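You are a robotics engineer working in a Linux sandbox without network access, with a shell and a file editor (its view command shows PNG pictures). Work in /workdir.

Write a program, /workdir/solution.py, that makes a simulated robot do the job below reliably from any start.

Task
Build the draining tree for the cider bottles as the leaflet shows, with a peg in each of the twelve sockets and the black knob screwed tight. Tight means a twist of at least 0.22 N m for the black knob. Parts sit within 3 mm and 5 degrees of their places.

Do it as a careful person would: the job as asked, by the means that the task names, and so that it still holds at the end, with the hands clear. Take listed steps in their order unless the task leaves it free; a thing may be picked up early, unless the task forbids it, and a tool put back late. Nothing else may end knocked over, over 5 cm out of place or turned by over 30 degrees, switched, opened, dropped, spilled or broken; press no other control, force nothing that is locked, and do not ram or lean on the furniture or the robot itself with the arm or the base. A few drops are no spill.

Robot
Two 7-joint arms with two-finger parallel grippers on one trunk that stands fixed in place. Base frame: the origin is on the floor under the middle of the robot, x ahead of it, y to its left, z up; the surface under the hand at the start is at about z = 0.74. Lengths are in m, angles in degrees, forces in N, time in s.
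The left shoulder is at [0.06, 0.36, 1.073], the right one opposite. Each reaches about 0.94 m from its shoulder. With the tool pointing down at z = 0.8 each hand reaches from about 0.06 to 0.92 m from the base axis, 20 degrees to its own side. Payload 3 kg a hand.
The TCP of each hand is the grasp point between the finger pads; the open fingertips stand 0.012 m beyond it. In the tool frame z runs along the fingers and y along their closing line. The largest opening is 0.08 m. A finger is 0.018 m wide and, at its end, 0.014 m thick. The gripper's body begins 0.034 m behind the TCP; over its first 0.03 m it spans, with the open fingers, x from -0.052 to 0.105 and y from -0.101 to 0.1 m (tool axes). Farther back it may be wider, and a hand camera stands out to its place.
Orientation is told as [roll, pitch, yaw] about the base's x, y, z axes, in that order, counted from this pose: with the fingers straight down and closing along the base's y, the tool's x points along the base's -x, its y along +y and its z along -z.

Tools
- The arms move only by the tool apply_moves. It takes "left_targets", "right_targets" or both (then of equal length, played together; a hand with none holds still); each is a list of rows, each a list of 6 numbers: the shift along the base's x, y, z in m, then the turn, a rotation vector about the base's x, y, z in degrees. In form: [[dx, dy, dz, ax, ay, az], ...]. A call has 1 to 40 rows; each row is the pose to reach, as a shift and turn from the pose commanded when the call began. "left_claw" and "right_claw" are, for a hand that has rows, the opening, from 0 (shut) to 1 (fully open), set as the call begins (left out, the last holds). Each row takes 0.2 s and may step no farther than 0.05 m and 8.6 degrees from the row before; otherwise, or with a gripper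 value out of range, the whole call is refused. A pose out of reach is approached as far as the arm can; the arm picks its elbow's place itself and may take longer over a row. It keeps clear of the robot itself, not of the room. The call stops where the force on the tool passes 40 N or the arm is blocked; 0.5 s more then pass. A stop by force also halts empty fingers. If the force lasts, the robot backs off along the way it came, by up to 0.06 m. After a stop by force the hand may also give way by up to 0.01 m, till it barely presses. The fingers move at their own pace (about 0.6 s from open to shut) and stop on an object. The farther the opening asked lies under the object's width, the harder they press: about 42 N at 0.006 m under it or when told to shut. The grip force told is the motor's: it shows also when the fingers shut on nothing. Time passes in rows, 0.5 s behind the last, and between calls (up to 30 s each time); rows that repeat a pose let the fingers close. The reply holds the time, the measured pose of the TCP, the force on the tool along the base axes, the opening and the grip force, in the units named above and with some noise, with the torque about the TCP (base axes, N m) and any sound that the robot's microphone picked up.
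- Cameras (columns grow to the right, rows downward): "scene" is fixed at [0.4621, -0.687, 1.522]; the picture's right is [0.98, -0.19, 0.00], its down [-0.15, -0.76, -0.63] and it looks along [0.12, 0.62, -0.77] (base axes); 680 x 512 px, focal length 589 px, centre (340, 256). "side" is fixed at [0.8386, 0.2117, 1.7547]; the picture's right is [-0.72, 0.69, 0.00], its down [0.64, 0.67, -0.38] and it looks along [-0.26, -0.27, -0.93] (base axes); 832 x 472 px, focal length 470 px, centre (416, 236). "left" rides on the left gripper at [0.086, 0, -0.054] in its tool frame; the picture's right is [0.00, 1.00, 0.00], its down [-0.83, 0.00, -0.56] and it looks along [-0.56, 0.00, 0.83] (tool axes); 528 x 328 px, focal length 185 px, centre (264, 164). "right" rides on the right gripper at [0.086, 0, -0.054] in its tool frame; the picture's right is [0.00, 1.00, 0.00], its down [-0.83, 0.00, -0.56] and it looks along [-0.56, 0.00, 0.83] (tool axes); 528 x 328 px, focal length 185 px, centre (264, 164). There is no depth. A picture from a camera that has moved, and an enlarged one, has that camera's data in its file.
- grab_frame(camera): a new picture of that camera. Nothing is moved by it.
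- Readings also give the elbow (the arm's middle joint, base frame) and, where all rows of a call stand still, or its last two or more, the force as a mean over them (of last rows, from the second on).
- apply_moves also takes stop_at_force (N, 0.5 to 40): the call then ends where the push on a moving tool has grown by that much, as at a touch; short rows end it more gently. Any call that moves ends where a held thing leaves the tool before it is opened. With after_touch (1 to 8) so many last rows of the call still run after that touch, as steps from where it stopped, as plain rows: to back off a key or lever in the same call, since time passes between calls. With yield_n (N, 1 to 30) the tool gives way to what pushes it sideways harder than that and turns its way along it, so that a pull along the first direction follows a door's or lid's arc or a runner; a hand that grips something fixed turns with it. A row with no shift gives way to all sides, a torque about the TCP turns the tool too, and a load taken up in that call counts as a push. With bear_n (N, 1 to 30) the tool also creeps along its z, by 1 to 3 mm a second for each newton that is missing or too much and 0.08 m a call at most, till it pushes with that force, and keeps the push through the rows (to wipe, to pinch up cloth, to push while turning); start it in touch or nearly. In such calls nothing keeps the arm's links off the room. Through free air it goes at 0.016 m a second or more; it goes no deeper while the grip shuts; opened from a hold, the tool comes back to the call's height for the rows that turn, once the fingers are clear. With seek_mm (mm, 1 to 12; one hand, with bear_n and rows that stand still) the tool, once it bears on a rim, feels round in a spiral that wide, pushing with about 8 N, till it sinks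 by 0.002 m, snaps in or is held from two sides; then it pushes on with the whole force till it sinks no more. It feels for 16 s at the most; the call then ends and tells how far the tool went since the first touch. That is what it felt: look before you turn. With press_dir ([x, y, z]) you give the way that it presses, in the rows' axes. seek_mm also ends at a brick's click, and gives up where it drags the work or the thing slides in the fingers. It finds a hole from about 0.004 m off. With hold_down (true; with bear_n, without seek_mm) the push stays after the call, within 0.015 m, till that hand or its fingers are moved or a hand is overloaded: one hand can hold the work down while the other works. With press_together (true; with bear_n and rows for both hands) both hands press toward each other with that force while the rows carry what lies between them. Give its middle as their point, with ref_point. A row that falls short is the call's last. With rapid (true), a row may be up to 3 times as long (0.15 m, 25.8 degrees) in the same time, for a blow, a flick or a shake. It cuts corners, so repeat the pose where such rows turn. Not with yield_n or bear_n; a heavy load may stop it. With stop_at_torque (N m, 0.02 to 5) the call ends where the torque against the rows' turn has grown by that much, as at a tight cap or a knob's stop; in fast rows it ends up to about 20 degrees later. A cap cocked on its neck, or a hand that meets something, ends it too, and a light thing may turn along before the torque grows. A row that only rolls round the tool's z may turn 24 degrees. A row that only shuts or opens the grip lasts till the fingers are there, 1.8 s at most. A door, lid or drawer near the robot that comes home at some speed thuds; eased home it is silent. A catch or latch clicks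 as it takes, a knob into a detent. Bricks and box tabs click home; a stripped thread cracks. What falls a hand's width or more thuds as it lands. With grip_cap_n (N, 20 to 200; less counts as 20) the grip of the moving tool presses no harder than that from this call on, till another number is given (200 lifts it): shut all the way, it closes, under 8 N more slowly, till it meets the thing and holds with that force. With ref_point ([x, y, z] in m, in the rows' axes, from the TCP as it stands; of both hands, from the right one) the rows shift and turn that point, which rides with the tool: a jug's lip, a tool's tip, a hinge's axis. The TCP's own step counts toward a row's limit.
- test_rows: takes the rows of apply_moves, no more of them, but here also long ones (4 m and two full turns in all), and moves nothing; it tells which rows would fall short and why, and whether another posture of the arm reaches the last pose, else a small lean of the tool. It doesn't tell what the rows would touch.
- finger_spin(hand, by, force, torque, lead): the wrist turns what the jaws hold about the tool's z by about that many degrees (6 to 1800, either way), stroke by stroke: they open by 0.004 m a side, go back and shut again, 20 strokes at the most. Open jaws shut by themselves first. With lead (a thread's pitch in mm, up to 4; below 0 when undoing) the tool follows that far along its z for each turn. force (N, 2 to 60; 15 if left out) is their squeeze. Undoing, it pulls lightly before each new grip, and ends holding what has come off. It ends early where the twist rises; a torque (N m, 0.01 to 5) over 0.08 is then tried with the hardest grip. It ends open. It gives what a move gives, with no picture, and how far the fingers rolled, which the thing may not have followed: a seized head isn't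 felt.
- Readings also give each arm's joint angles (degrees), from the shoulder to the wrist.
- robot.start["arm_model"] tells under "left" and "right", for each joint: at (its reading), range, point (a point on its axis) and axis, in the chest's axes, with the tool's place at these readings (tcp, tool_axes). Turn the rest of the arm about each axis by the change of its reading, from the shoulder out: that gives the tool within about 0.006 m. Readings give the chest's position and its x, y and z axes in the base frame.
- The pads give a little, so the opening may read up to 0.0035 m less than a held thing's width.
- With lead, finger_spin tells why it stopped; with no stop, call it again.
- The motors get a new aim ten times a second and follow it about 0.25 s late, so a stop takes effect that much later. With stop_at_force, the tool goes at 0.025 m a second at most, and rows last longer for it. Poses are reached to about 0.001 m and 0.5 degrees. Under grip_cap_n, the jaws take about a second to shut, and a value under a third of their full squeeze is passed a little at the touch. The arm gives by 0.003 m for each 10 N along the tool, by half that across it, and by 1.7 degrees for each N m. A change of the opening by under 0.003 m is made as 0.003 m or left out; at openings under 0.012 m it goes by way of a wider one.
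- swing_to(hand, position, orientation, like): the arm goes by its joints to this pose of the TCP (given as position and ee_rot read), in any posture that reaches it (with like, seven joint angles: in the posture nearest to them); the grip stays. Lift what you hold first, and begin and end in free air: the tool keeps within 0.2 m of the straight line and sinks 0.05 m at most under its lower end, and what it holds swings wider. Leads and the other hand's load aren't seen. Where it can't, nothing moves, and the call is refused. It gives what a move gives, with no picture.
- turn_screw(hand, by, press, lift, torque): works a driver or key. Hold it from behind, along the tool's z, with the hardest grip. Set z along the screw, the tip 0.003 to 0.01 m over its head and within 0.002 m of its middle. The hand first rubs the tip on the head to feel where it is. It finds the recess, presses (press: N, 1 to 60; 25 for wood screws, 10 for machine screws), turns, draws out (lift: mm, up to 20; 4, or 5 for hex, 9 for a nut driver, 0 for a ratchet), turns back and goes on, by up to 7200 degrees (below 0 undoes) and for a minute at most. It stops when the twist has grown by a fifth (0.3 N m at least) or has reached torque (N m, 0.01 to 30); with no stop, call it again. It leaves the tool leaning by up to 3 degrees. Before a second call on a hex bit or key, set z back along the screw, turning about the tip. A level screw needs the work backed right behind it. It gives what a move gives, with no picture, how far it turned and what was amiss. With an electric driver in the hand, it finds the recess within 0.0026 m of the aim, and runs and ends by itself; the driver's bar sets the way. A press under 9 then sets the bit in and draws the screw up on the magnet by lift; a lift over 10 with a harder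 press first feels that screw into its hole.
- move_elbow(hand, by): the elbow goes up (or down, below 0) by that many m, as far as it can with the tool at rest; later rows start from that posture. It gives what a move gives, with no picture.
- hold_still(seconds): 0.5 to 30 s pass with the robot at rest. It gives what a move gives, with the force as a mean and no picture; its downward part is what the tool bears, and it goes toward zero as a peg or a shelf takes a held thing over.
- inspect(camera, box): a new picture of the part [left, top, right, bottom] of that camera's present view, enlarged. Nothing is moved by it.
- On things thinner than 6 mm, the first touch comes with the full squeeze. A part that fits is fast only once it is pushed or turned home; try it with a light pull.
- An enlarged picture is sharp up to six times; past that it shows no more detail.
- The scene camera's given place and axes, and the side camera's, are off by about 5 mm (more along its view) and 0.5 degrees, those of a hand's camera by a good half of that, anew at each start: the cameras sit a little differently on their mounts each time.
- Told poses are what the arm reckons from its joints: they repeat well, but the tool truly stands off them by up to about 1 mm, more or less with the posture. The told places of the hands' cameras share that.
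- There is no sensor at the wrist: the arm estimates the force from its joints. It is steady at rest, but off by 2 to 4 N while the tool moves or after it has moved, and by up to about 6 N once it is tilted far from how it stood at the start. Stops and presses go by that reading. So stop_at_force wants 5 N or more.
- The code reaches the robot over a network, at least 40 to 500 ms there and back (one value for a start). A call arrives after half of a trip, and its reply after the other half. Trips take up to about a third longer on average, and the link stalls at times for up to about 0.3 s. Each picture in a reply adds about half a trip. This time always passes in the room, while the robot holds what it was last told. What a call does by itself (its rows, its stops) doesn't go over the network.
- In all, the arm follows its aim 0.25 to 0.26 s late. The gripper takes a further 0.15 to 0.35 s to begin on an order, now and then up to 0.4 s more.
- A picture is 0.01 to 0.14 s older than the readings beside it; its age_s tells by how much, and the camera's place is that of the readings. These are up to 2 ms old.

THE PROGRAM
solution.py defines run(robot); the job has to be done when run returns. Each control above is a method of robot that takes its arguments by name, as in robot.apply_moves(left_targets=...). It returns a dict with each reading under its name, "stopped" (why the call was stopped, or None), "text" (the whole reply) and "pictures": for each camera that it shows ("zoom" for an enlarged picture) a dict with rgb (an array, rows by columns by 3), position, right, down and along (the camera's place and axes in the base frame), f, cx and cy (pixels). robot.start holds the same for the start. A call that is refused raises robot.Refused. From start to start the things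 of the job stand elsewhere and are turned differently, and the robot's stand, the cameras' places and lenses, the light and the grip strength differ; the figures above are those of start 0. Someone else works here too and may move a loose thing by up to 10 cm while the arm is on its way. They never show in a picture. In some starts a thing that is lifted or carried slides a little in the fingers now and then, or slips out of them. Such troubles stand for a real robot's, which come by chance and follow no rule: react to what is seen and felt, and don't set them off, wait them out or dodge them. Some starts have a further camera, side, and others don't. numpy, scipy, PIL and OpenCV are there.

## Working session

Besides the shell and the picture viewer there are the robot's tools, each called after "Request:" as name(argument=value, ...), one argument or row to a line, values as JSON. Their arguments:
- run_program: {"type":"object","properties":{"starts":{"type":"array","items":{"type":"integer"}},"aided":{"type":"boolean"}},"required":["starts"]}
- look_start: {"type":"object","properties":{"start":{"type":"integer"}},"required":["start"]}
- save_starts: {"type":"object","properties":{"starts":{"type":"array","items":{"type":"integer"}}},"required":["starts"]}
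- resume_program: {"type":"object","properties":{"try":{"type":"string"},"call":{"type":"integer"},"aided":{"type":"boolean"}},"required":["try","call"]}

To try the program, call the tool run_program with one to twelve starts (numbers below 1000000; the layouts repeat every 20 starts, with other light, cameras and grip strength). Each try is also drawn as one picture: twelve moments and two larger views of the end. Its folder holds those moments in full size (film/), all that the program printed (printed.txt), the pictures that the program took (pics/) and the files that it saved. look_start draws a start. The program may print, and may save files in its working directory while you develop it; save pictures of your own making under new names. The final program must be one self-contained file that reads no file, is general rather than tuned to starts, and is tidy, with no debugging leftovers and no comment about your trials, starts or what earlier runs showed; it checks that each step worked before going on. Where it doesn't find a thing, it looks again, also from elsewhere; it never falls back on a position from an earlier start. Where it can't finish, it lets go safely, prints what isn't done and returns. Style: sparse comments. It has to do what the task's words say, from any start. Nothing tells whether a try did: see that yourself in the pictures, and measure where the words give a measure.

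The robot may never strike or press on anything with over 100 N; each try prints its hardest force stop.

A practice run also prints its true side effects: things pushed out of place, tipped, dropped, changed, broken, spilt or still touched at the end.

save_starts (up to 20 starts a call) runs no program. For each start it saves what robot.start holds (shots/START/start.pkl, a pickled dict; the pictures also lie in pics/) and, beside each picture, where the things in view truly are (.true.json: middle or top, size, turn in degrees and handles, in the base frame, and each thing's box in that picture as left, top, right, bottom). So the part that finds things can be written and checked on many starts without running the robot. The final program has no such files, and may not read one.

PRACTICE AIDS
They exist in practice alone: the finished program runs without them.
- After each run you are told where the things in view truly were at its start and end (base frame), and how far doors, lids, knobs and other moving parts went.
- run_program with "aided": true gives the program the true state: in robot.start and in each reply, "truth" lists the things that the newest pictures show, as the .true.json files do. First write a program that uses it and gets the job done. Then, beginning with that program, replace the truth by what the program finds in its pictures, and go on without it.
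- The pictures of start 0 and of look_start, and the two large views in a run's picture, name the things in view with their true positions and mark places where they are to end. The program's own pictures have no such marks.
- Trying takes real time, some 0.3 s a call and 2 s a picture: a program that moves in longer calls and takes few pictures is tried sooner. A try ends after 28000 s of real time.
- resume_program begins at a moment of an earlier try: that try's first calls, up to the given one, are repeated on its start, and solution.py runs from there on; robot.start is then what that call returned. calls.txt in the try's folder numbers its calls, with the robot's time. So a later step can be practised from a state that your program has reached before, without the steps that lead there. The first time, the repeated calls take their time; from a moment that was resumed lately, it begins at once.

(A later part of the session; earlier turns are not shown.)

Request:
run_program(
  starts=[0,3,5,6,8,10,13,16,17,19],
  aided=true,
)

```text
start 0: the program ran to its end; ended at 959 s after 475 calls; force stops 0; side effects: none; picture: runs/041_start0/film.png
truly, at the start (base frame, m): enamel drip dish middle [0.602, -0.02, 0.856], turned -72.0 degrees; six-socket hub middle [0.75, 0.197, 0.773], turned 104.0 degrees; tree peg middle [0.598, 0.29, 0.799], turned -111.0 degrees; tree peg middle [0.581, 0.245, 0.799], turned -111.0 degrees; tree peg middle [0.564, 0.2, 0.799], turned -111.0 degrees; tree peg middle [0.643, 0.273, 0.799], turned -111.0 degrees; tree peg middle [0.626, 0.228, 0.799], turned -111.0 degrees; tree peg middle [0.608, 0.183, 0.799], turned -111.0 degrees; six-socket hub middle [0.782, -0.366, 0.773], turned 152.0 degrees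; tree peg middle [0.477, -0.2, 0.799], turned -96.0 degrees; tree peg middle [0.472, -0.248, 0.799], turned -96.0 degrees; tree peg middle [0.466, -0.295, 0.799], turned -96.0 degrees; tree peg middle [0.525, -0.205, 0.799], turned -96.0 degrees; tree peg middle [0.519, -0.253, 0.799], turned -96.0 degrees; tree peg middle [0.514, -0.301, 0.799], turned -96.0 degrees; blue spacer middle [0.413, 0.372, 0.762], turned 160.0 degrees
truly, at the end (base frame, m): enamel drip dish middle [0.602, -0.02, 0.856], turned -72.0 degrees; six-socket hub middle [0.602, -0.02, 0.803], turned 93.0 degrees; tree peg middle [0.55, -0.021, 0.935], turned -179.0 degrees; tree peg middle [0.647, 0.008, 0.824], turned -98.0 degrees; tree peg middle [0.6, 0.032, 0.824], turned -89.0 degrees; tree peg middle [0.654, -0.019, 0.935], turned -116.0 degrees; tree peg middle [0.556, 0.004, 0.824], turned 79.0 degrees; tree peg middle [0.558, -0.048, 0.824], turned 37.0 degrees; six-socket hub middle [0.602, -0.02, 0.914], turned -179.0 degrees; tree peg middle [0.628, 0.026, 0.935], turned -29.0 degrees; tree peg middle [0.577, -0.066, 0.935], turned -84.0 degrees; tree peg middle [0.575, 0.025, 0.935], turned -97.0 degrees; tree peg middle [0.629, -0.065, 0.935], turned -130.0 degrees; tree peg middle [0.605, -0.072, 0.824], turned -179.0 degrees; tree peg middle [0.649, -0.044, 0.824], turned -118.0 degrees; blue spacer middle [0.602, -0.019, 0.858], turned 148.0 degrees
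the hub has slipped out of the fingers; trying again
the peg has slipped out of the fingers; trying again
the peg doesn't go in; trying again
the spacer has slipped out of the fingers; trying again

start 3: the program ran to its end; ended at 1005 s after 425 calls; force stops 0; side effects: none; picture: runs/041_start3/film.png
truly, at the start (base frame, m): enamel drip dish middle [0.562, 0.131, 0.856], turned -10.0 degrees; six-socket hub middle [0.542, 0.391, 0.773], turned 77.0 degrees; tree peg middle [0.304, 0.397, 0.799], turned -75.0 degrees; tree peg middle [0.316, 0.351, 0.799], turned -75.0 degrees; tree peg middle [0.329, 0.304, 0.799], turned -75.0 degrees; tree peg middle [0.351, 0.409, 0.799], turned -75.0 degrees; tree peg middle [0.363, 0.363, 0.799], turned -75.0 degrees; tree peg middle [0.375, 0.317, 0.799], turned -75.0 degrees; six-socket hub middle [0.543, -0.308, 0.773], turned -115.0 degrees; tree peg middle [0.406, -0.045, 0.799], turned -125.0 degrees; tree peg middle [0.378, -0.084, 0.799], turned -125.0 degrees; tree peg middle [0.35, -0.123, 0.799], turned -125.0 degrees; tree peg middle [0.445, -0.072, 0.799], turned -125.0 degrees; tree peg middle [0.417, -0.111, 0.799], turned -125.0 degrees; tree peg middle [0.389, -0.151, 0.799], turned -125.0 degrees; blue spacer middle [0.694, 0.308, 0.762], turned 50.0 degrees
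truly, at the end (base frame, m): enamel drip dish middle [0.563, 0.131, 0.856], turned -10.0 degrees; six-socket hub middle [0.563, 0.131, 0.803], turned 30.0 degrees; tree peg middle [0.511, 0.142, 0.935], turned -67.0 degrees; tree peg middle [0.527, 0.092, 0.935], turned -80.0 degrees; tree peg middle [0.613, 0.12, 0.935], turned -124.0 degrees; tree peg middle [0.546, 0.181, 0.935], turned -51.0 degrees; tree peg middle [0.578, 0.081, 0.935], turned 173.0 degrees; tree peg middle [0.518, 0.157, 0.824], turned -73.0 degrees; six-socket hub middle [0.562, 0.131, 0.914], turned -72.0 degrees; tree peg middle [0.563, 0.183, 0.824], turned -24.0 degrees; tree peg middle [0.517, 0.105, 0.824], turned -162.0 degrees; tree peg middle [0.597, 0.17, 0.935], turned -59.0 degrees; tree peg middle [0.608, 0.104, 0.824], turned -73.0 degrees; tree peg middle [0.609, 0.157, 0.824], turned -84.0 degrees; tree peg middle [0.563, 0.078, 0.824], turned -139.0 degrees; brass collar middle [0.562, 0.131, 0.952], turned 16.0 degrees
the hub has slipped out of the fingers; trying again

start 5: the program ran to its end; ended at 888 s after 383 calls; force stops 0; side effects: none; picture: runs/041_start5/film.png
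truly, at the start (base frame, m): enamel drip dish middle [0.456, 0.111, 0.856], turned -150.0 degrees; six-socket hub middle [0.706, 0.115, 0.773], turned -120.0 degrees; tree peg middle [0.452, 0.424, 0.799], turned -97.0 degrees; tree peg middle [0.446, 0.376, 0.799], turned -97.0 degrees; tree peg middle [0.44, 0.328, 0.799], turned -97.0 degrees; tree peg middle [0.499, 0.418, 0.799], turned -97.0 degrees; tree peg middle [0.494, 0.37, 0.799], turned -97.0 degrees; tree peg middle [0.488, 0.323, 0.799], turned -97.0 degrees; six-socket hub middle [0.604, -0.128, 0.773], turned 15.0 degrees; tree peg middle [0.415, -0.096, 0.799], turned -103.0 degrees; tree peg middle [0.405, -0.143, 0.799], turned -103.0 degrees; tree peg middle [0.394, -0.189, 0.799], turned -103.0 degrees; tree peg middle [0.462, -0.107, 0.799], turned -103.0 degrees; tree peg middle [0.451, -0.153, 0.799], turned -103.0 degrees; tree peg middle [0.441, -0.2, 0.799], turned -103.0 degrees; blue spacer middle [0.557, 0.305, 0.762], turned -151.0 degrees
truly, at the end (base frame, m): enamel drip dish middle [0.456, 0.111, 0.856], turned -150.0 degrees; six-socket hub middle [0.456, 0.111, 0.914], turned -63.0 degrees; tree peg middle [0.404, 0.114, 0.935], turned -128.0 degrees; tree peg middle [0.433, 0.157, 0.935], turned -63.0 degrees; tree peg middle [0.501, 0.082, 0.824], turned 176.0 degrees; tree peg middle [0.503, 0.135, 0.824], turned -86.0 degrees; tree peg middle [0.485, 0.155, 0.935], turned -58.0 degrees; tree peg middle [0.41, 0.087, 0.824], turned 131.0 degrees; six-socket hub middle [0.457, 0.111, 0.803], turned 27.0 degrees; tree peg middle [0.509, 0.108, 0.935], turned 157.0 degrees; tree peg middle [0.48, 0.064, 0.935], turned -83.0 degrees; tree peg middle [0.428, 0.067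, 0.935], turned -143.0 degrees; tree peg middle [0.454, 0.059, 0.824], turned -142.0 degrees; tree peg middle [0.413, 0.139, 0.824], turned -82.0 degrees; tree peg middle [0.46, 0.163, 0.824], turned -3.0 degrees; blue spacer middle [0.456, 0.111, 0.858], turned -6.0 degrees
the spacer has slipped out of the fingers; trying again

start 6: the program ran to its end; ended at 802 s after 373 calls; force stops 0; side effects: none; picture: runs/041_start6/film.png
truly, at the start (base frame, m): enamel drip dish middle [0.401, 0.078, 0.856], turned -91.0 degrees; six-socket hub middle [0.55, 0.385, 0.773], turned 43.0 degrees; tree peg middle [0.393, 0.433, 0.799], turned -101.0 degrees; tree peg middle [0.384, 0.386, 0.799], turned -101.0 degrees; tree peg middle [0.374, 0.338, 0.799], turned -101.0 degrees; tree peg middle [0.44, 0.423, 0.799], turned -101.0 degrees; tree peg middle [0.431, 0.376, 0.799], turned -101.0 degrees; tree peg middle [0.421, 0.329, 0.799], turned -101.0 degrees; six-socket hub middle [0.608, -0.001, 0.773], turned -71.0 degrees; tree peg middle [0.358, -0.095, 0.799], turned -93.0 degrees; tree peg middle [0.356, -0.143, 0.799], turned -93.0 degrees; tree peg middle [0.353, -0.191, 0.799], turned -93.0 degrees; tree peg middle [0.406, -0.097, 0.799], turned -93.0 degrees; tree peg middle [0.404, -0.145, 0.799], turned -93.0 degrees; tree peg middle [0.401, -0.193, 0.799], turned -93.0 degrees; blue spacer middle [0.374, 0.233, 0.762], turned -134.0 degrees
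truly, at the end (base frame, m): enamel drip dish middle [0.401, 0.078, 0.856], turned -91.0 degrees; six-socket hub middle [0.401, 0.078, 0.914], turned -1.0 degrees; tree peg middle [0.376, 0.124, 0.935], turned -169.0 degrees; tree peg middle [0.349, 0.079, 0.935], turned 174.0 degrees; tree peg middle [0.357, 0.105, 0.824], turned -145.0 degrees; tree peg middle [0.427, 0.032, 0.935], turned -156.0 degrees; tree peg middle [0.374, 0.033, 0.935], turned -140.0 degrees; tree peg middle [0.446, 0.05, 0.824], turned -124.0 degrees; six-socket hub middle [0.401, 0.077, 0.803], turned -32.0 degrees; tree peg middle [0.403, 0.13, 0.824], turned -134.0 degrees; tree peg middle [0.453, 0.077, 0.935], turned -5.0 degrees; tree peg middle [0.428, 0.123, 0.935], turned 10.0 degrees; tree peg middle [0.448, 0.102, 0.824], turned -132.0 degrees; tree peg middle [0.399, 0.025, 0.824], turned -72.0 degrees; tree peg middle [0.355, 0.053, 0.824], turned 166.0 degrees; blue spacer middle [0.401, 0.078, 0.858], turned -179.0 degrees
the hub has slipped out of the fingers; trying again

start 8: the program ran to its end; ended at 1024 s after 436 calls; force stops 0; side effects: none; picture: runs/041_start8/film.png
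truly, at the start (base frame, m): enamel drip dish middle [0.54, 0.088, 0.856], turned -96.0 degrees; six-socket hub middle [0.735, 0.121, 0.773], turned -39.0 degrees; tree peg middle [0.42, 0.402, 0.799], turned -57.0 degrees; tree peg middle [0.447, 0.362, 0.799], turned -57.0 degrees; tree peg middle [0.473, 0.322, 0.799], turned -57.0 degrees; tree peg middle [0.461, 0.428, 0.799], turned -57.0 degrees; tree peg middle [0.487, 0.388, 0.799], turned -57.0 degrees; tree peg middle [0.513, 0.348, 0.799], turned -57.0 degrees; six-socket hub middle [0.662, -0.162, 0.773], turned 65.0 degrees; tree peg middle [0.466, -0.115, 0.799], turned -58.0 degrees; tree peg middle [0.492, -0.155, 0.799], turned -58.0 degrees; tree peg middle [0.517, -0.196, 0.799], turned -58.0 degrees; tree peg middle [0.507, -0.089, 0.799], turned -58.0 degrees; tree peg middle [0.533, -0.13, 0.799], turned -58.0 degrees; tree peg middle [0.558, -0.171, 0.799], turned -58.0 degrees; blue spacer middle [0.591, 0.297, 0.762], turned 45.0 degrees
truly, at the end (base frame, m): enamel drip dish middle [0.54, 0.088, 0.856], turned -96.0 degrees; six-socket hub middle [0.541, 0.088, 0.803], turned 147.0 degrees; tree peg middle [0.488, 0.089, 0.935], turned -92.0 degrees; tree peg middle [0.512, 0.043, 0.935], turned -90.0 degrees; tree peg middle [0.593, 0.085, 0.935], turned -93.0 degrees; tree peg middle [0.568, 0.132, 0.935], turned -56.0 degrees; tree peg middle [0.494, 0.064, 0.824], turned -155.0 degrees; tree peg middle [0.588, 0.111, 0.824], turned -61.0 degrees; six-socket hub middle [0.54, 0.087, 0.914], turned 118.0 degrees; tree peg middle [0.516, 0.134, 0.935], turned 42.0 degrees; tree peg middle [0.496, 0.116, 0.824], turned 34.0 degrees; tree peg middle [0.544, 0.14, 0.824], turned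 20.0 degrees; tree peg middle [0.565, 0.041, 0.935], turned -47.0 degrees; tree peg middle [0.537, 0.035, 0.824], turned -44.0 degrees; tree peg middle [0.585, 0.059, 0.824], turned -123.0 degrees; blue spacer middle [0.54, 0.088, 0.858], turned 28.0 degrees
the hub has slipped out of the fingers; trying again

start 10: the program ran to its end; ended at 971 s after 417 calls; force stops 0; side effects: none; picture: runs/041_start10/film.png
truly, at the start (base frame, m): enamel drip dish middle [0.525, 0.085, 0.856], turned -4.0 degrees; six-socket hub middle [0.724, 0.225, 0.773], turned 88.0 degrees; tree peg middle [0.466, 0.393, 0.799], turned -78.0 degrees; tree peg middle [0.476, 0.346, 0.799], turned -78.0 degrees; tree peg middle [0.487, 0.3, 0.799], turned -78.0 degrees; tree peg middle [0.513, 0.403, 0.799], turned -78.0 degrees; tree peg middle [0.523, 0.357, 0.799], turned -78.0 degrees; tree peg middle [0.533, 0.31, 0.799], turned -78.0 degrees; six-socket hub middle [0.722, -0.193, 0.773], turned -15.0 degrees; tree peg middle [0.438, -0.119, 0.799], turned -90.0 degrees; tree peg middle [0.438, -0.167, 0.799], turned -90.0 degrees; tree peg middle [0.438, -0.215, 0.799], turned -90.0 degrees; tree peg middle [0.486, -0.119, 0.799], turned -90.0 degrees; tree peg middle [0.486, -0.167, 0.799], turned -90.0 degrees; tree peg middle [0.486, -0.215, 0.799], turned -90.0 degrees; blue spacer middle [0.409, 0.383, 0.762], turned -78.0 degrees
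truly, at the end (base frame, m): enamel drip dish middle [0.525, 0.085, 0.856], turned -4.0 degrees; six-socket hub middle [0.525, 0.085, 0.803], turned 28.0 degrees; tree peg middle [0.497, 0.041, 0.935], turned -158.0 degrees; tree peg middle [0.578, 0.082, 0.935], turned -105.0 degrees; tree peg middle [0.479, 0.061, 0.824], turned 165.0 degrees; tree peg middle [0.527, 0.137, 0.824], turned -26.0 degrees; tree peg middle [0.473, 0.087, 0.935], turned -129.0 degrees; tree peg middle [0.57, 0.056, 0.824], turned -33.0 degrees; six-socket hub middle [0.525, 0.085, 0.914], turned -2.0 degrees; tree peg middle [0.55, 0.038, 0.935], turned -81.0 degrees; tree peg middle [0.501, 0.131, 0.935], turned -43.0 degrees; tree peg middle [0.554, 0.129, 0.935], turned 15.0 degrees; tree peg middle [0.523, 0.032, 0.824], turned -103.0 degrees; tree peg middle [0.481, 0.113, 0.824], turned -68.0 degrees; tree peg middle [0.572, 0.109, 0.824], turned -44.0 degrees; blue spacer middle [0.525, 0.085, 0.858], turned -42.0 degrees
the spacer has slipped out of the fingers; trying again

start 13: the program ran to its end; ended at 922 s after 405 calls; force stops 0; side effects: none; picture: runs/041_start13/film.png
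truly, at the start (base frame, m): enamel drip dish middle [0.49, 0.119, 0.856], turned -84.0 degrees; six-socket hub middle [0.601, 0.361, 0.773], turned -170.0 degrees; tree peg middle [0.416, 0.472, 0.799], turned -59.0 degrees; tree peg middle [0.441, 0.431, 0.799], turned -59.0 degrees; tree peg middle [0.466, 0.39, 0.799], turned -59.0 degrees; tree peg middle [0.458, 0.497, 0.799], turned -59.0 degrees; tree peg middle [0.482, 0.456, 0.799], turned -59.0 degrees; tree peg middle [0.507, 0.414, 0.799], turned -59.0 degrees; six-socket hub middle [0.329, -0.066, 0.773], turned 179.0 degrees; tree peg middle [0.433, -0.077, 0.799], turned -99.0 degrees; tree peg middle [0.426, -0.125, 0.799], turned -99.0 degrees; tree peg middle [0.419, -0.172, 0.799], turned -99.0 degrees; tree peg middle [0.481, -0.085, 0.799], turned -99.0 degrees; tree peg middle [0.473, -0.132, 0.799], turned -99.0 degrees; tree peg middle [0.466, -0.18, 0.799], turned -99.0 degrees; blue spacer middle [0.619, 0.453, 0.762], turned -31.0 degrees
truly, at the end (base frame, m): enamel drip dish middle [0.49, 0.119, 0.856], turned -84.0 degrees; six-socket hub middle [0.491, 0.119, 0.803], turned -152.0 degrees; tree peg middle [0.438, 0.128, 0.935], turned -87.0 degrees; tree peg middle [0.456, 0.079, 0.935], turned -113.0 degrees; tree peg middle [0.507, 0.07, 0.935], turned -69.0 degrees; tree peg middle [0.541, 0.109, 0.935], turned -77.0 degrees; tree peg middle [0.489, 0.067, 0.824], turned -91.0 degrees; tree peg middle [0.538, 0.143, 0.824], turned -39.0 degrees; six-socket hub middle [0.49, 0.119, 0.914], turned -71.0 degrees; tree peg middle [0.444, 0.095, 0.824], turned -39.0 degrees; tree peg middle [0.473, 0.168, 0.935], turned -70.0 degrees; tree peg middle [0.524, 0.159, 0.935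], turned 1.0 degrees; tree peg middle [0.535, 0.091, 0.824], turned -34.0 degrees; tree peg middle [0.446, 0.147, 0.824], turned 10.0 degrees; tree peg middle [0.493, 0.171, 0.824], turned 53.0 degrees; blue spacer middle [0.49, 0.119, 0.858], turned -92.0 degrees
the hub has slipped out of the fingers; trying again

start 16: the program ran to its end; ended at 965 s after 410 calls; force stops 0; side effects: none; picture: runs/041_start16/film.png
truly, at the start (base frame, m): enamel drip dish middle [0.568, 0.127, 0.856], turned -94.0 degrees; six-socket hub middle [0.714, 0.343, 0.773], turned -92.0 degrees; tree peg middle [0.571, 0.423, 0.799], turned -98.0 degrees; tree peg middle [0.564, 0.376, 0.799], turned -98.0 degrees; tree peg middle [0.557, 0.328, 0.799], turned -98.0 degrees; tree peg middle [0.618, 0.416, 0.799], turned -98.0 degrees; tree peg middle [0.611, 0.369, 0.799], turned -98.0 degrees; tree peg middle [0.604, 0.321, 0.799], turned -98.0 degrees; six-socket hub middle [0.605, -0.059, 0.773], turned 105.0 degrees; tree peg middle [0.388, -0.071, 0.799], turned -87.0 degrees; tree peg middle [0.391, -0.119, 0.799], turned -87.0 degrees; tree peg middle [0.393, -0.167, 0.799], turned -87.0 degrees; tree peg middle [0.436, -0.069, 0.799], turned -87.0 degrees; tree peg middle [0.438, -0.117, 0.799], turned -87.0 degrees; tree peg middle [0.441, -0.165, 0.799], turned -87.0 degrees; blue spacer middle [0.621, 0.516, 0.762], turned 170.0 degrees
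truly, at the end (base frame, m): enamel drip dish middle [0.568, 0.127, 0.856], turned -94.0 degrees; six-socket hub middle [0.567, 0.127, 0.914], turned -122.0 degrees; tree peg middle [0.566, 0.075, 0.824], turned -159.0 degrees; tree peg middle [0.62, 0.125, 0.935], turned 159.0 degrees; tree peg middle [0.615, 0.151, 0.824], turned -81.0 degrees; tree peg middle [0.596, 0.171, 0.935], turned -73.0 degrees; tree peg middle [0.591, 0.081, 0.935], turned -164.0 degrees; tree peg middle [0.515, 0.129, 0.935], turned 158.0 degrees; six-socket hub middle [0.568, 0.127, 0.803], turned 88.0 degrees; tree peg middle [0.522, 0.103, 0.824], turned -61.0 degrees; tree peg middle [0.539, 0.083, 0.935], turned -120.0 degrees; tree peg middle [0.543, 0.174, 0.935], turned -9.0 degrees; tree peg middle [0.612, 0.099, 0.824], turned -120.0 degrees; tree peg middle [0.524, 0.156, 0.824], turned -68.0 degrees; tree peg middle [0.571, 0.18, 0.824], turned -2.0 degrees; blue spacer middle [0.568, 0.127, 0.858], turned 161.0 degrees
the washer has slipped out of the fingers; trying again

start 17: the program ran to its end; ended at 808 s after 377 calls; force stops 0; side effects: none; picture: runs/041_start17/film.png
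truly, at the start (base frame, m): enamel drip dish middle [0.621, 0.054, 0.856], turned 78.0 degrees; six-socket hub middle [0.344, 0.196, 0.773], turned 44.0 degrees; tree peg middle [0.537, 0.403, 0.799], turned -88.0 degrees; tree peg middle [0.539, 0.355, 0.799], turned -88.0 degrees; tree peg middle [0.541, 0.307, 0.799], turned -88.0 degrees; tree peg middle [0.585, 0.405, 0.799], turned -88.0 degrees; tree peg middle [0.587, 0.357, 0.799], turned -88.0 degrees; tree peg middle [0.589, 0.309, 0.799], turned -88.0 degrees; six-socket hub middle [0.645, -0.311, 0.773], turned -158.0 degrees; tree peg middle [0.377, -0.095, 0.799], turned -95.0 degrees; tree peg middle [0.373, -0.143, 0.799], turned -95.0 degrees; tree peg middle [0.369, -0.191, 0.799], turned -95.0 degrees; tree peg middle [0.425, -0.1, 0.799], turned -95.0 degrees; tree peg middle [0.421, -0.147, 0.799], turned -95.0 degrees; tree peg middle [0.416, -0.195, 0.799], turned -95.0 degrees; blue spacer middle [0.415, 0.317, 0.762], turned -28.0 degrees
truly, at the end (base frame, m): enamel drip dish middle [0.621, 0.054, 0.856], turned 78.0 degrees; six-socket hub middle [0.622, 0.054, 0.803], turned 91.0 degrees; tree peg middle [0.666, 0.081, 0.824], turned -107.0 degrees; tree peg middle [0.646, 0.1, 0.935], turned -66.0 degrees; tree peg middle [0.668, 0.029, 0.824], turned -142.0 degrees; tree peg middle [0.577, 0.027, 0.824], turned 138.0 degrees; tree peg middle [0.594, 0.1, 0.935], turned -122.0 degrees; tree peg middle [0.673, 0.056, 0.935], turned -112.0 degrees; six-socket hub middle [0.621, 0.055, 0.914], turned -119.0 degrees; tree peg middle [0.648, 0.01, 0.935], turned -162.0 degrees; tree peg middle [0.596, 0.009, 0.935], turned -82.0 degrees; tree peg middle [0.568, 0.053, 0.935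], turned -90.0 degrees; tree peg middle [0.576, 0.08, 0.824], turned -96.0 degrees; tree peg middle [0.62, 0.106, 0.824], turned -22.0 degrees; tree peg middle [0.622, 0.001, 0.824], turned -132.0 degrees; blue spacer middle [0.621, 0.055, 0.858], turned -73.0 degrees
the washer has slipped out of the fingers; trying again

start 19: the program ran to its end; ended at 1194 s after 566 calls; force stops 0; side effects: none; picture: runs/041_start19/film.png
truly, at the start (base frame, m): enamel drip dish middle [0.473, 0.097, 0.856], turned -106.0 degrees; six-socket hub middle [0.636, 0.324, 0.773], turned 134.0 degrees; tree peg middle [0.422, 0.422, 0.799], turned -104.0 degrees; tree peg middle [0.411, 0.376, 0.799], turned -104.0 degrees; tree peg middle [0.399, 0.329, 0.799], turned -104.0 degrees; tree peg middle [0.469, 0.411, 0.799], turned -104.0 degrees; tree peg middle [0.457, 0.364, 0.799], turned -104.0 degrees; tree peg middle [0.446, 0.318, 0.799], turned -104.0 degrees; six-socket hub middle [0.576, -0.121, 0.773], turned -103.0 degrees; tree peg middle [0.351, -0.117, 0.799], turned -115.0 degrees; tree peg middle [0.331, -0.161, 0.799], turned -115.0 degrees; tree peg middle [0.31, -0.204, 0.799], turned -115.0 degrees; tree peg middle [0.395, -0.137, 0.799], turned -115.0 degrees; tree peg middle [0.374, -0.181, 0.799], turned -115.0 degrees; tree peg middle [0.354, -0.224, 0.799], turned -115.0 degrees; blue spacer middle [0.667, 0.485, 0.762], turned 110.0 degrees
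truly, at the end (base frame, m): enamel drip dish middle [0.473, 0.098, 0.856], turned -106.0 degrees; six-socket hub middle [0.473, 0.098, 0.914], turned 122.0 degrees; tree peg middle [0.421, 0.095, 0.935], turned -136.0 degrees; tree peg middle [0.445, 0.142, 0.935], turned -124.0 degrees; tree peg middle [0.427, 0.121, 0.824], turned -16.0 degrees; tree peg middle [0.518, 0.125, 0.824], turned -66.0 degrees; tree peg middle [0.497, 0.144, 0.935], turned -83.0 degrees; tree peg middle [0.52, 0.073, 0.824], turned -165.0 degrees; six-socket hub middle [0.474, 0.097, 0.803], turned -28.0 degrees; tree peg middle [0.526, 0.1, 0.935], turned 46.0 degrees; tree peg middle [0.501, 0.053, 0.935], turned -41.0 degrees; tree peg middle [0.449, 0.051, 0.935], turned -98.0 degrees; tree peg middle [0.476, 0.045, 0.824], turned -136.0 degrees; tree peg middle [0.429, 0.069, 0.824], turned 170.0 degrees; tree peg middle [0.471, 0.15, 0.824], turned -21.0 degrees; blue spacer middle [0.473, 0.098, 0.858], turned 50.0 degrees
the hub has slipped out of the fingers; trying again
the fingers didn't shut on the peg; trying again
```

```bash
cd /workdir && for s in 3 13; do echo == $s; grep -hE "DROP|recover|plan ASKEW|thread|hub\+|seated hub|settle hub|finger_spin|TROUBLE" runs/041_start$s/log.txt | cut -c1-170 | awk '/DROP/{p=1} p' | head -32; done
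```

```text
== 3
[348|189] DROP hub over the dish at [ 534.8   21.4 1053.2]
[354|191] advance: TROUBLE the hub has slipped out of the fingers
[385|206] recover hub found L66 at[526.3 -30.9 776.5] truth[-0.7 -0.9  0.5] dyaw -9.4 cpu 36.8
[385|206] plan ASKEW hub to dish left cost 2.49 tilt 60 lean 6 h 58 w 26 at[527.3  -0.6 763.3] q[ 40.  28.   3. 107.  -8.  50. -44.] cpu 3.3
[450|223]   fit#71 settle hub+ share 0.00 d[ 0.  0. -0.] r[ 0.  0. -0.] at[562.9 130.4 770. ] L0 truth[-0.1 -0.6 -0. ] dyaw -13.3
[450|223]   fit#72 seated hub share 0.70 d[-0.6 -0.1  0.3] r[ 0.  -0.1  0.3] at[561.5 132.4 881.3] L0 truth[-0.6  1.3  0.3] dyaw -28.9
[450|223] plan ASKEW hub to dish left cost 4.63 tilt 55 lean 55 h 58 w 26 at[562.  130.8 881. ] q[   8.    1.    3.  129.   66.   62. -120.] cpu 4.0
[487|239]   fit#76 settle hub+ share 0.50 d[ 0.5 -0.8  0. ] r[-0.  -0.  -0.2] at[569.4 123.7 770. ] L0 truth[ 6.4 -7.3  0. ] dyaw -11.4
[487|239]   fit#77 seated hub share 0.86 d[ 0.3 -0.6 -0.2] r[-0.3  0.1 -0.6] at[562.3 130.2 880.8] L0 truth[ 0.2 -0.6 -0.2] dyaw -0.0
[487|239] plan ASKEW hub to dish left cost 5.10 tilt 55 lean 55 h 58 w 26 at[561.7 130.6 881. ] q[  19.   -7.    1.  139.   87.   34. -114.] cpu 3.9
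[521|255]   fit#81 settle hub+ share 0.13 d[ 0.1 -0.   0. ] r[ 0.  -0.  -0.1] at[569.5 120.7 770. ] L0 truth[  6.5 -10.3   0. ] dyaw -23.5
[521|255]   fit#82 seated hub share 0.87 d[ 0.3  0.  -0.4] r[-0.3  0.1 -0.3] at[561.9 129.9 880.6] L0 truth[-0.2 -0.9 -0.4] dyaw 0.3
[521|255] thread hub 18.6 truth[ 6.4 -7.3  0. ] dyaw -11.4 48.3 truth[-0.3 -0.4  0. ] dyaw 0.3 cpu 60.7
[557|274] thread washer 18.6 truth[ 6.4 -6.9  0. ] dyaw -11.4 48.3 truth[-0.3  0.   0. ] dyaw 0.3 cpu 2.0
[598|298]   right finger_spin  ['fingers rolled: 940.0', 'strokes: 6'] p[562.5 130.4 984.3] gap 0.0565
[663|299]   right finger_spin  ['fingers rolled: 900.0', 'strokes: 6'] p[562.2 131.5 982.1] gap 0.0564
[729|300]   right finger_spin the twist at the wrist rose to the torque asked for ['fingers rolled: 312.0', 'strokes: 4'] p[562.7 130.8 981.5] gap 0.0554
[770|303] thread knob 18.6 truth[ 6.4 -6.8  0. ] dyaw -11.4 48.3 truth[-0.2  0.1  0. ] dyaw 0.3 cpu 2.0
[795|315]   fit#93 settle hub share 0.83 d[ 0.5  0.1 -0. ] r[-0.   0.  -0.2] at[562.1 131.6 881. ] L0 truth[ 0.   0.6 -0. ] dyaw 0.1
[795|315]   fit#94 check_approach hub+ share 0.83 d[0.4 0.3 0. ] r[ 0. -0.  0.] at[597.9 124.3 915. ] L35
[807|321]   fit#95 settle hub share 0.85 d[ 2.1  0.1 -0. ] r[-0.1  0.   2. ] at[561.9 131.6 881. ] L0 truth[-0.1  0.7 -0. ] dyaw 0.1
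[818|327]   fit#97 settle hub share 0.66 d[ 0.8 -0.9 -0. ] r[0.  0.  0.3] at[561.6 131.7 881. ] L0 truth[-0.4  0.7 -0. ] dyaw 0.4
[850|342]   fit#101 settle hub share 0.70 d[-0.5 -0.8 -0. ] r[ 0.   0.  -0.5] at[561.9 130.8 881. ] L0 truth[-0.1 -0.2 -0. ] dyaw -0.2
[850|342]   fit#102 check_approach hub+ share 0.81 d[0.2 0.8 0. ] r[-0. -0.  0.] at[585.8 158.3 915.1] L35
[862|348]   fit#103 settle hub share 0.75 d[-0.1  0.1 -0. ] r[-0.   0.   0.3] at[561.7 130.7 881. ] L0 truth[-0.3 -0.2 -0. ] dyaw 0.2
[885|360]   fit#107 settle hub share 0.83 d[-0.3 -0.1 -0. ] r[-0.   0.   0.5] at[561.6 130.5 881. ] L0 truth[-0.4 -0.5 -0. ] dyaw 0.7
[885|360]   fit#108 check_approach hub+ share 0.91 d[-0.1 -0.6  0. ] r[ 0. -0. -0.] at[572.6  96.  915.3] L35
[897|366]   fit#109 settle hub share 0.82 d[-0.3 -0.  -0. ] r[-0.   0.   0.1] at[561.4 130.2 881. ] L0 truth[-0.6 -0.7 -0. ] dyaw 0.8
[917|377]   fit#113 settle hub share 0.87 d[-0.1  0.1 -0. ] r[0.  0.  1.4] at[561.3 130.3 881. ] L0 truth[-0.7 -0.7 -0. ] dyaw 0.1
[917|377]   fit#114 check_approach hub+ share 1.00 d[-0.1  0.1  0. ] r[-0. -0.  0.] at[549.9 164.7 915.2] L35
[928|383]   fit#115 settle hub share 0.74 d[ 0.5 -0.4 -0. ] r[-0.  -0.  -0.2] at[561.9 130.4 881. ] L0 truth[-0.1 -0.7 -0. ] dyaw -0.0
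[937|389]   fit#117 settle hub share 0.77 d[-0.6  0.   0. ] r[-0.  -0.   0.4] at[561.5 129.9 881. ] L0 truth[-0.5 -1.1  0. ] dyaw 0.3
== 13
[330|189] DROP hub over the dish at [ 452.4  227.7 1053.1]
[335|191] advance: TROUBLE the hub has slipped out of the fingers
[364|206] recover hub found L66 at[439.5 286.8 776.4] truth[ 0.5 -0.2  0.4] dyaw -10.3 cpu 38.1
[364|206] plan ASKEW hub to dish right cost 2.96 tilt 60 lean 6 h 58 w 26 at[441.9 256.7 763. ] q[ 59.  58.   4.  55.  -7.  73. -31.] cpu 1.7
[434|225]   fit#69 settle hub+ share 0.00 d[0. 0. 0.] r[0. 0. 0.] at[490.6 118.6 770. ] L0 truth[-0.4 -0.4 -0. ] dyaw -12.4
[434|225]   fit#70 seated hub share 0.97 d[-0.5  0.4  0.2] r[-0.1 -0.1 -0.6] at[490.6 117.3 881.2] L0 truth[ 0.5 -1.7  0.2] dyaw -30.0
[434|225] plan ASKEW hub to dish right cost 4.70 tilt 55 lean 55 h 58 w 26 at[490.2 119.2 881. ] q[  44.    7.    0.  122.   83.   34. -110.] cpu 4.7
[471|241]   fit#74 settle hub+ share 0.47 d[-0.6  1.3  0. ] r[-0.   0.  -0.8] at[481.7 126.9 770. ] L0 truth[-9.3  7.9  0. ] dyaw -9.2
[471|241]   fit#75 seated hub share 0.81 d[ 0.7  0.2 -0.3] r[0.4 0.2 1.8] at[489.4 118.6 880.7] L0 truth[-0.3 -0.6 -0.3] dyaw -0.4
[471|241] plan ASKEW hub to dish right cost 5.16 tilt 55 lean 55 h 58 w 26 at[489.9 119.1 881. ] q[  44.    7.    0.  122.   83.   34. -110.] cpu 4.6
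[504|257]   fit#79 settle hub+ share 0.17 d[-0.  -0.2 -0. ] r[-0.   0.  -0.4] at[483.7 120.9 770. ] L0 truth[-7.3  1.9 -0. ] dyaw -7.5
[504|257]   fit#80 seated hub share 0.87 d[ 0.3  1.1 -0.1] r[ 0.  -0.   0.1] at[489.7 118.1 880.9] L0 truth[-0.3 -0.9 -0.1] dyaw -0.0
[504|257] thread hub 18.8 truth[-8.9  8.1 -0. ] dyaw -9.2 49.0 truth[0.2 0.2 0. ] dyaw -0.0 cpu 61.5
[534|274] thread washer 18.8 truth[-8.7  8.1 -0. ] dyaw -9.2 49.0 truth[0.4 0.2 0. ] dyaw -0.0 cpu 2.0
[560|290]   right finger_spin  ['fingers rolled: 970.0', 'strokes: 6'] p[490.4 119.  983.4] gap 0.0556
[624|291]   right finger_spin  ['fingers rolled: 900.0', 'strokes: 6'] p[490.6 118.6 980.7] gap 0.0556
[689|292]   right finger_spin the twist at the wrist rose to the torque asked for ['fingers rolled: 312.0', 'strokes: 4'] p[490.6 118.9 980.7] gap 0.0564
[729|295] thread knob 18.8 truth[-8.6  7.7 -0. ] dyaw -9.2 49.0 truth[ 0.5 -0.2  0. ] dyaw -0.0 cpu 1.5
[752|307]   fit#91 settle hub share 0.67 d[-0.  -0.9 -0. ] r[ 0.  -0.  -0.5] at[489.7 118.1 881. ] L0 truth[-0.3 -0.9 -0. ] dyaw -0.5
[752|307]   fit#92 check_approach hub+ share 1.00 d[0.9 0.2 0. ] r[ 0. -0. -0.] at[526.  111.  914.7] L35
[762|313]   fit#93 settle hub share 0.77 d[ 0.6  0.2 -0. ] r[ 0.   0.  -1.4] at[489.9 118.7 881. ] L0 truth[-0.1 -0.3 -0. ] dyaw 0.1
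[783|325]   fit#97 settle hub share 0.68 d[ 0.  -0.5 -0. ] r[ 0.   0.  -0.1] at[490.3 118.4 881. ] L0 truth[ 0.3 -0.6 -0. ] dyaw -0.0
[783|325]   fit#98 check_approach hub+ share 0.81 d[0.5 1.1 0. ] r[-0.  0.  0.] at[513.6 146.8 914.9] L35
[794|331]   fit#99 settle hub share 0.71 d[-0.1  0.3 -0. ] r[-0.  0.  0.] at[490.  118.5 881. ] L0 truth[ 0.  -0.5 -0. ] dyaw -0.0
[814|343]   fit#103 settle hub share 0.92 d[-0.6 -0.8 -0. ] r[ 0.   0.  -1.7] at[490.2 119.  881. ] L0 truth[ 0.2  0.  -0. ] dyaw 0.3
[814|343]   fit#104 check_approach hub+ share 0.95 d[-0.5 -0.1  0. ] r[-0. -0.  0.] at[502.   85.1 915.5] L35
[825|349]   fit#105 settle hub share 0.76 d[ 0.5  0.4 -0. ] r[-0.   0.  -2.2] at[490.2 118.2 881. ] L0 truth[ 0.2 -0.8 -0. ] dyaw 0.1
[845|361]   fit#109 settle hub share 0.78 d[ 0.7  0.5 -0. ] r[-0.   0.  -0.9] at[490.3 119.  881. ] L0 truth[ 0.3 -0.  -0. ] dyaw -0.8
[845|361]   fit#110 check_approach hub+ share 0.99 d[-0.1  0.7 -0. ] r[-0.  0.  0.] at[478.4 153.2 915.3] L35
[856|367]   fit#111 settle hub share 0.82 d[ 0.  -0.4 -0. ] r[ 0.  0. -1.] at[490.6 118.7 881. ] L0 truth[ 0.6 -0.3 -0. ] dyaw 0.2
[876|379]   fit#115 settle hub share 0.75 d[ 0.2 -0.4 -0. ] r[0.  0.  0.3] at[489.5 118.6 881. ] L0 truth[-0.5 -0.4 -0. ] dyaw 0.5
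[876|379]   fit#116 check_approach hub+ share 0.98 d[0.5 0.3 0. ] r[ 0. -0.  0.] at[465.9  90.5 914.9] L35
```

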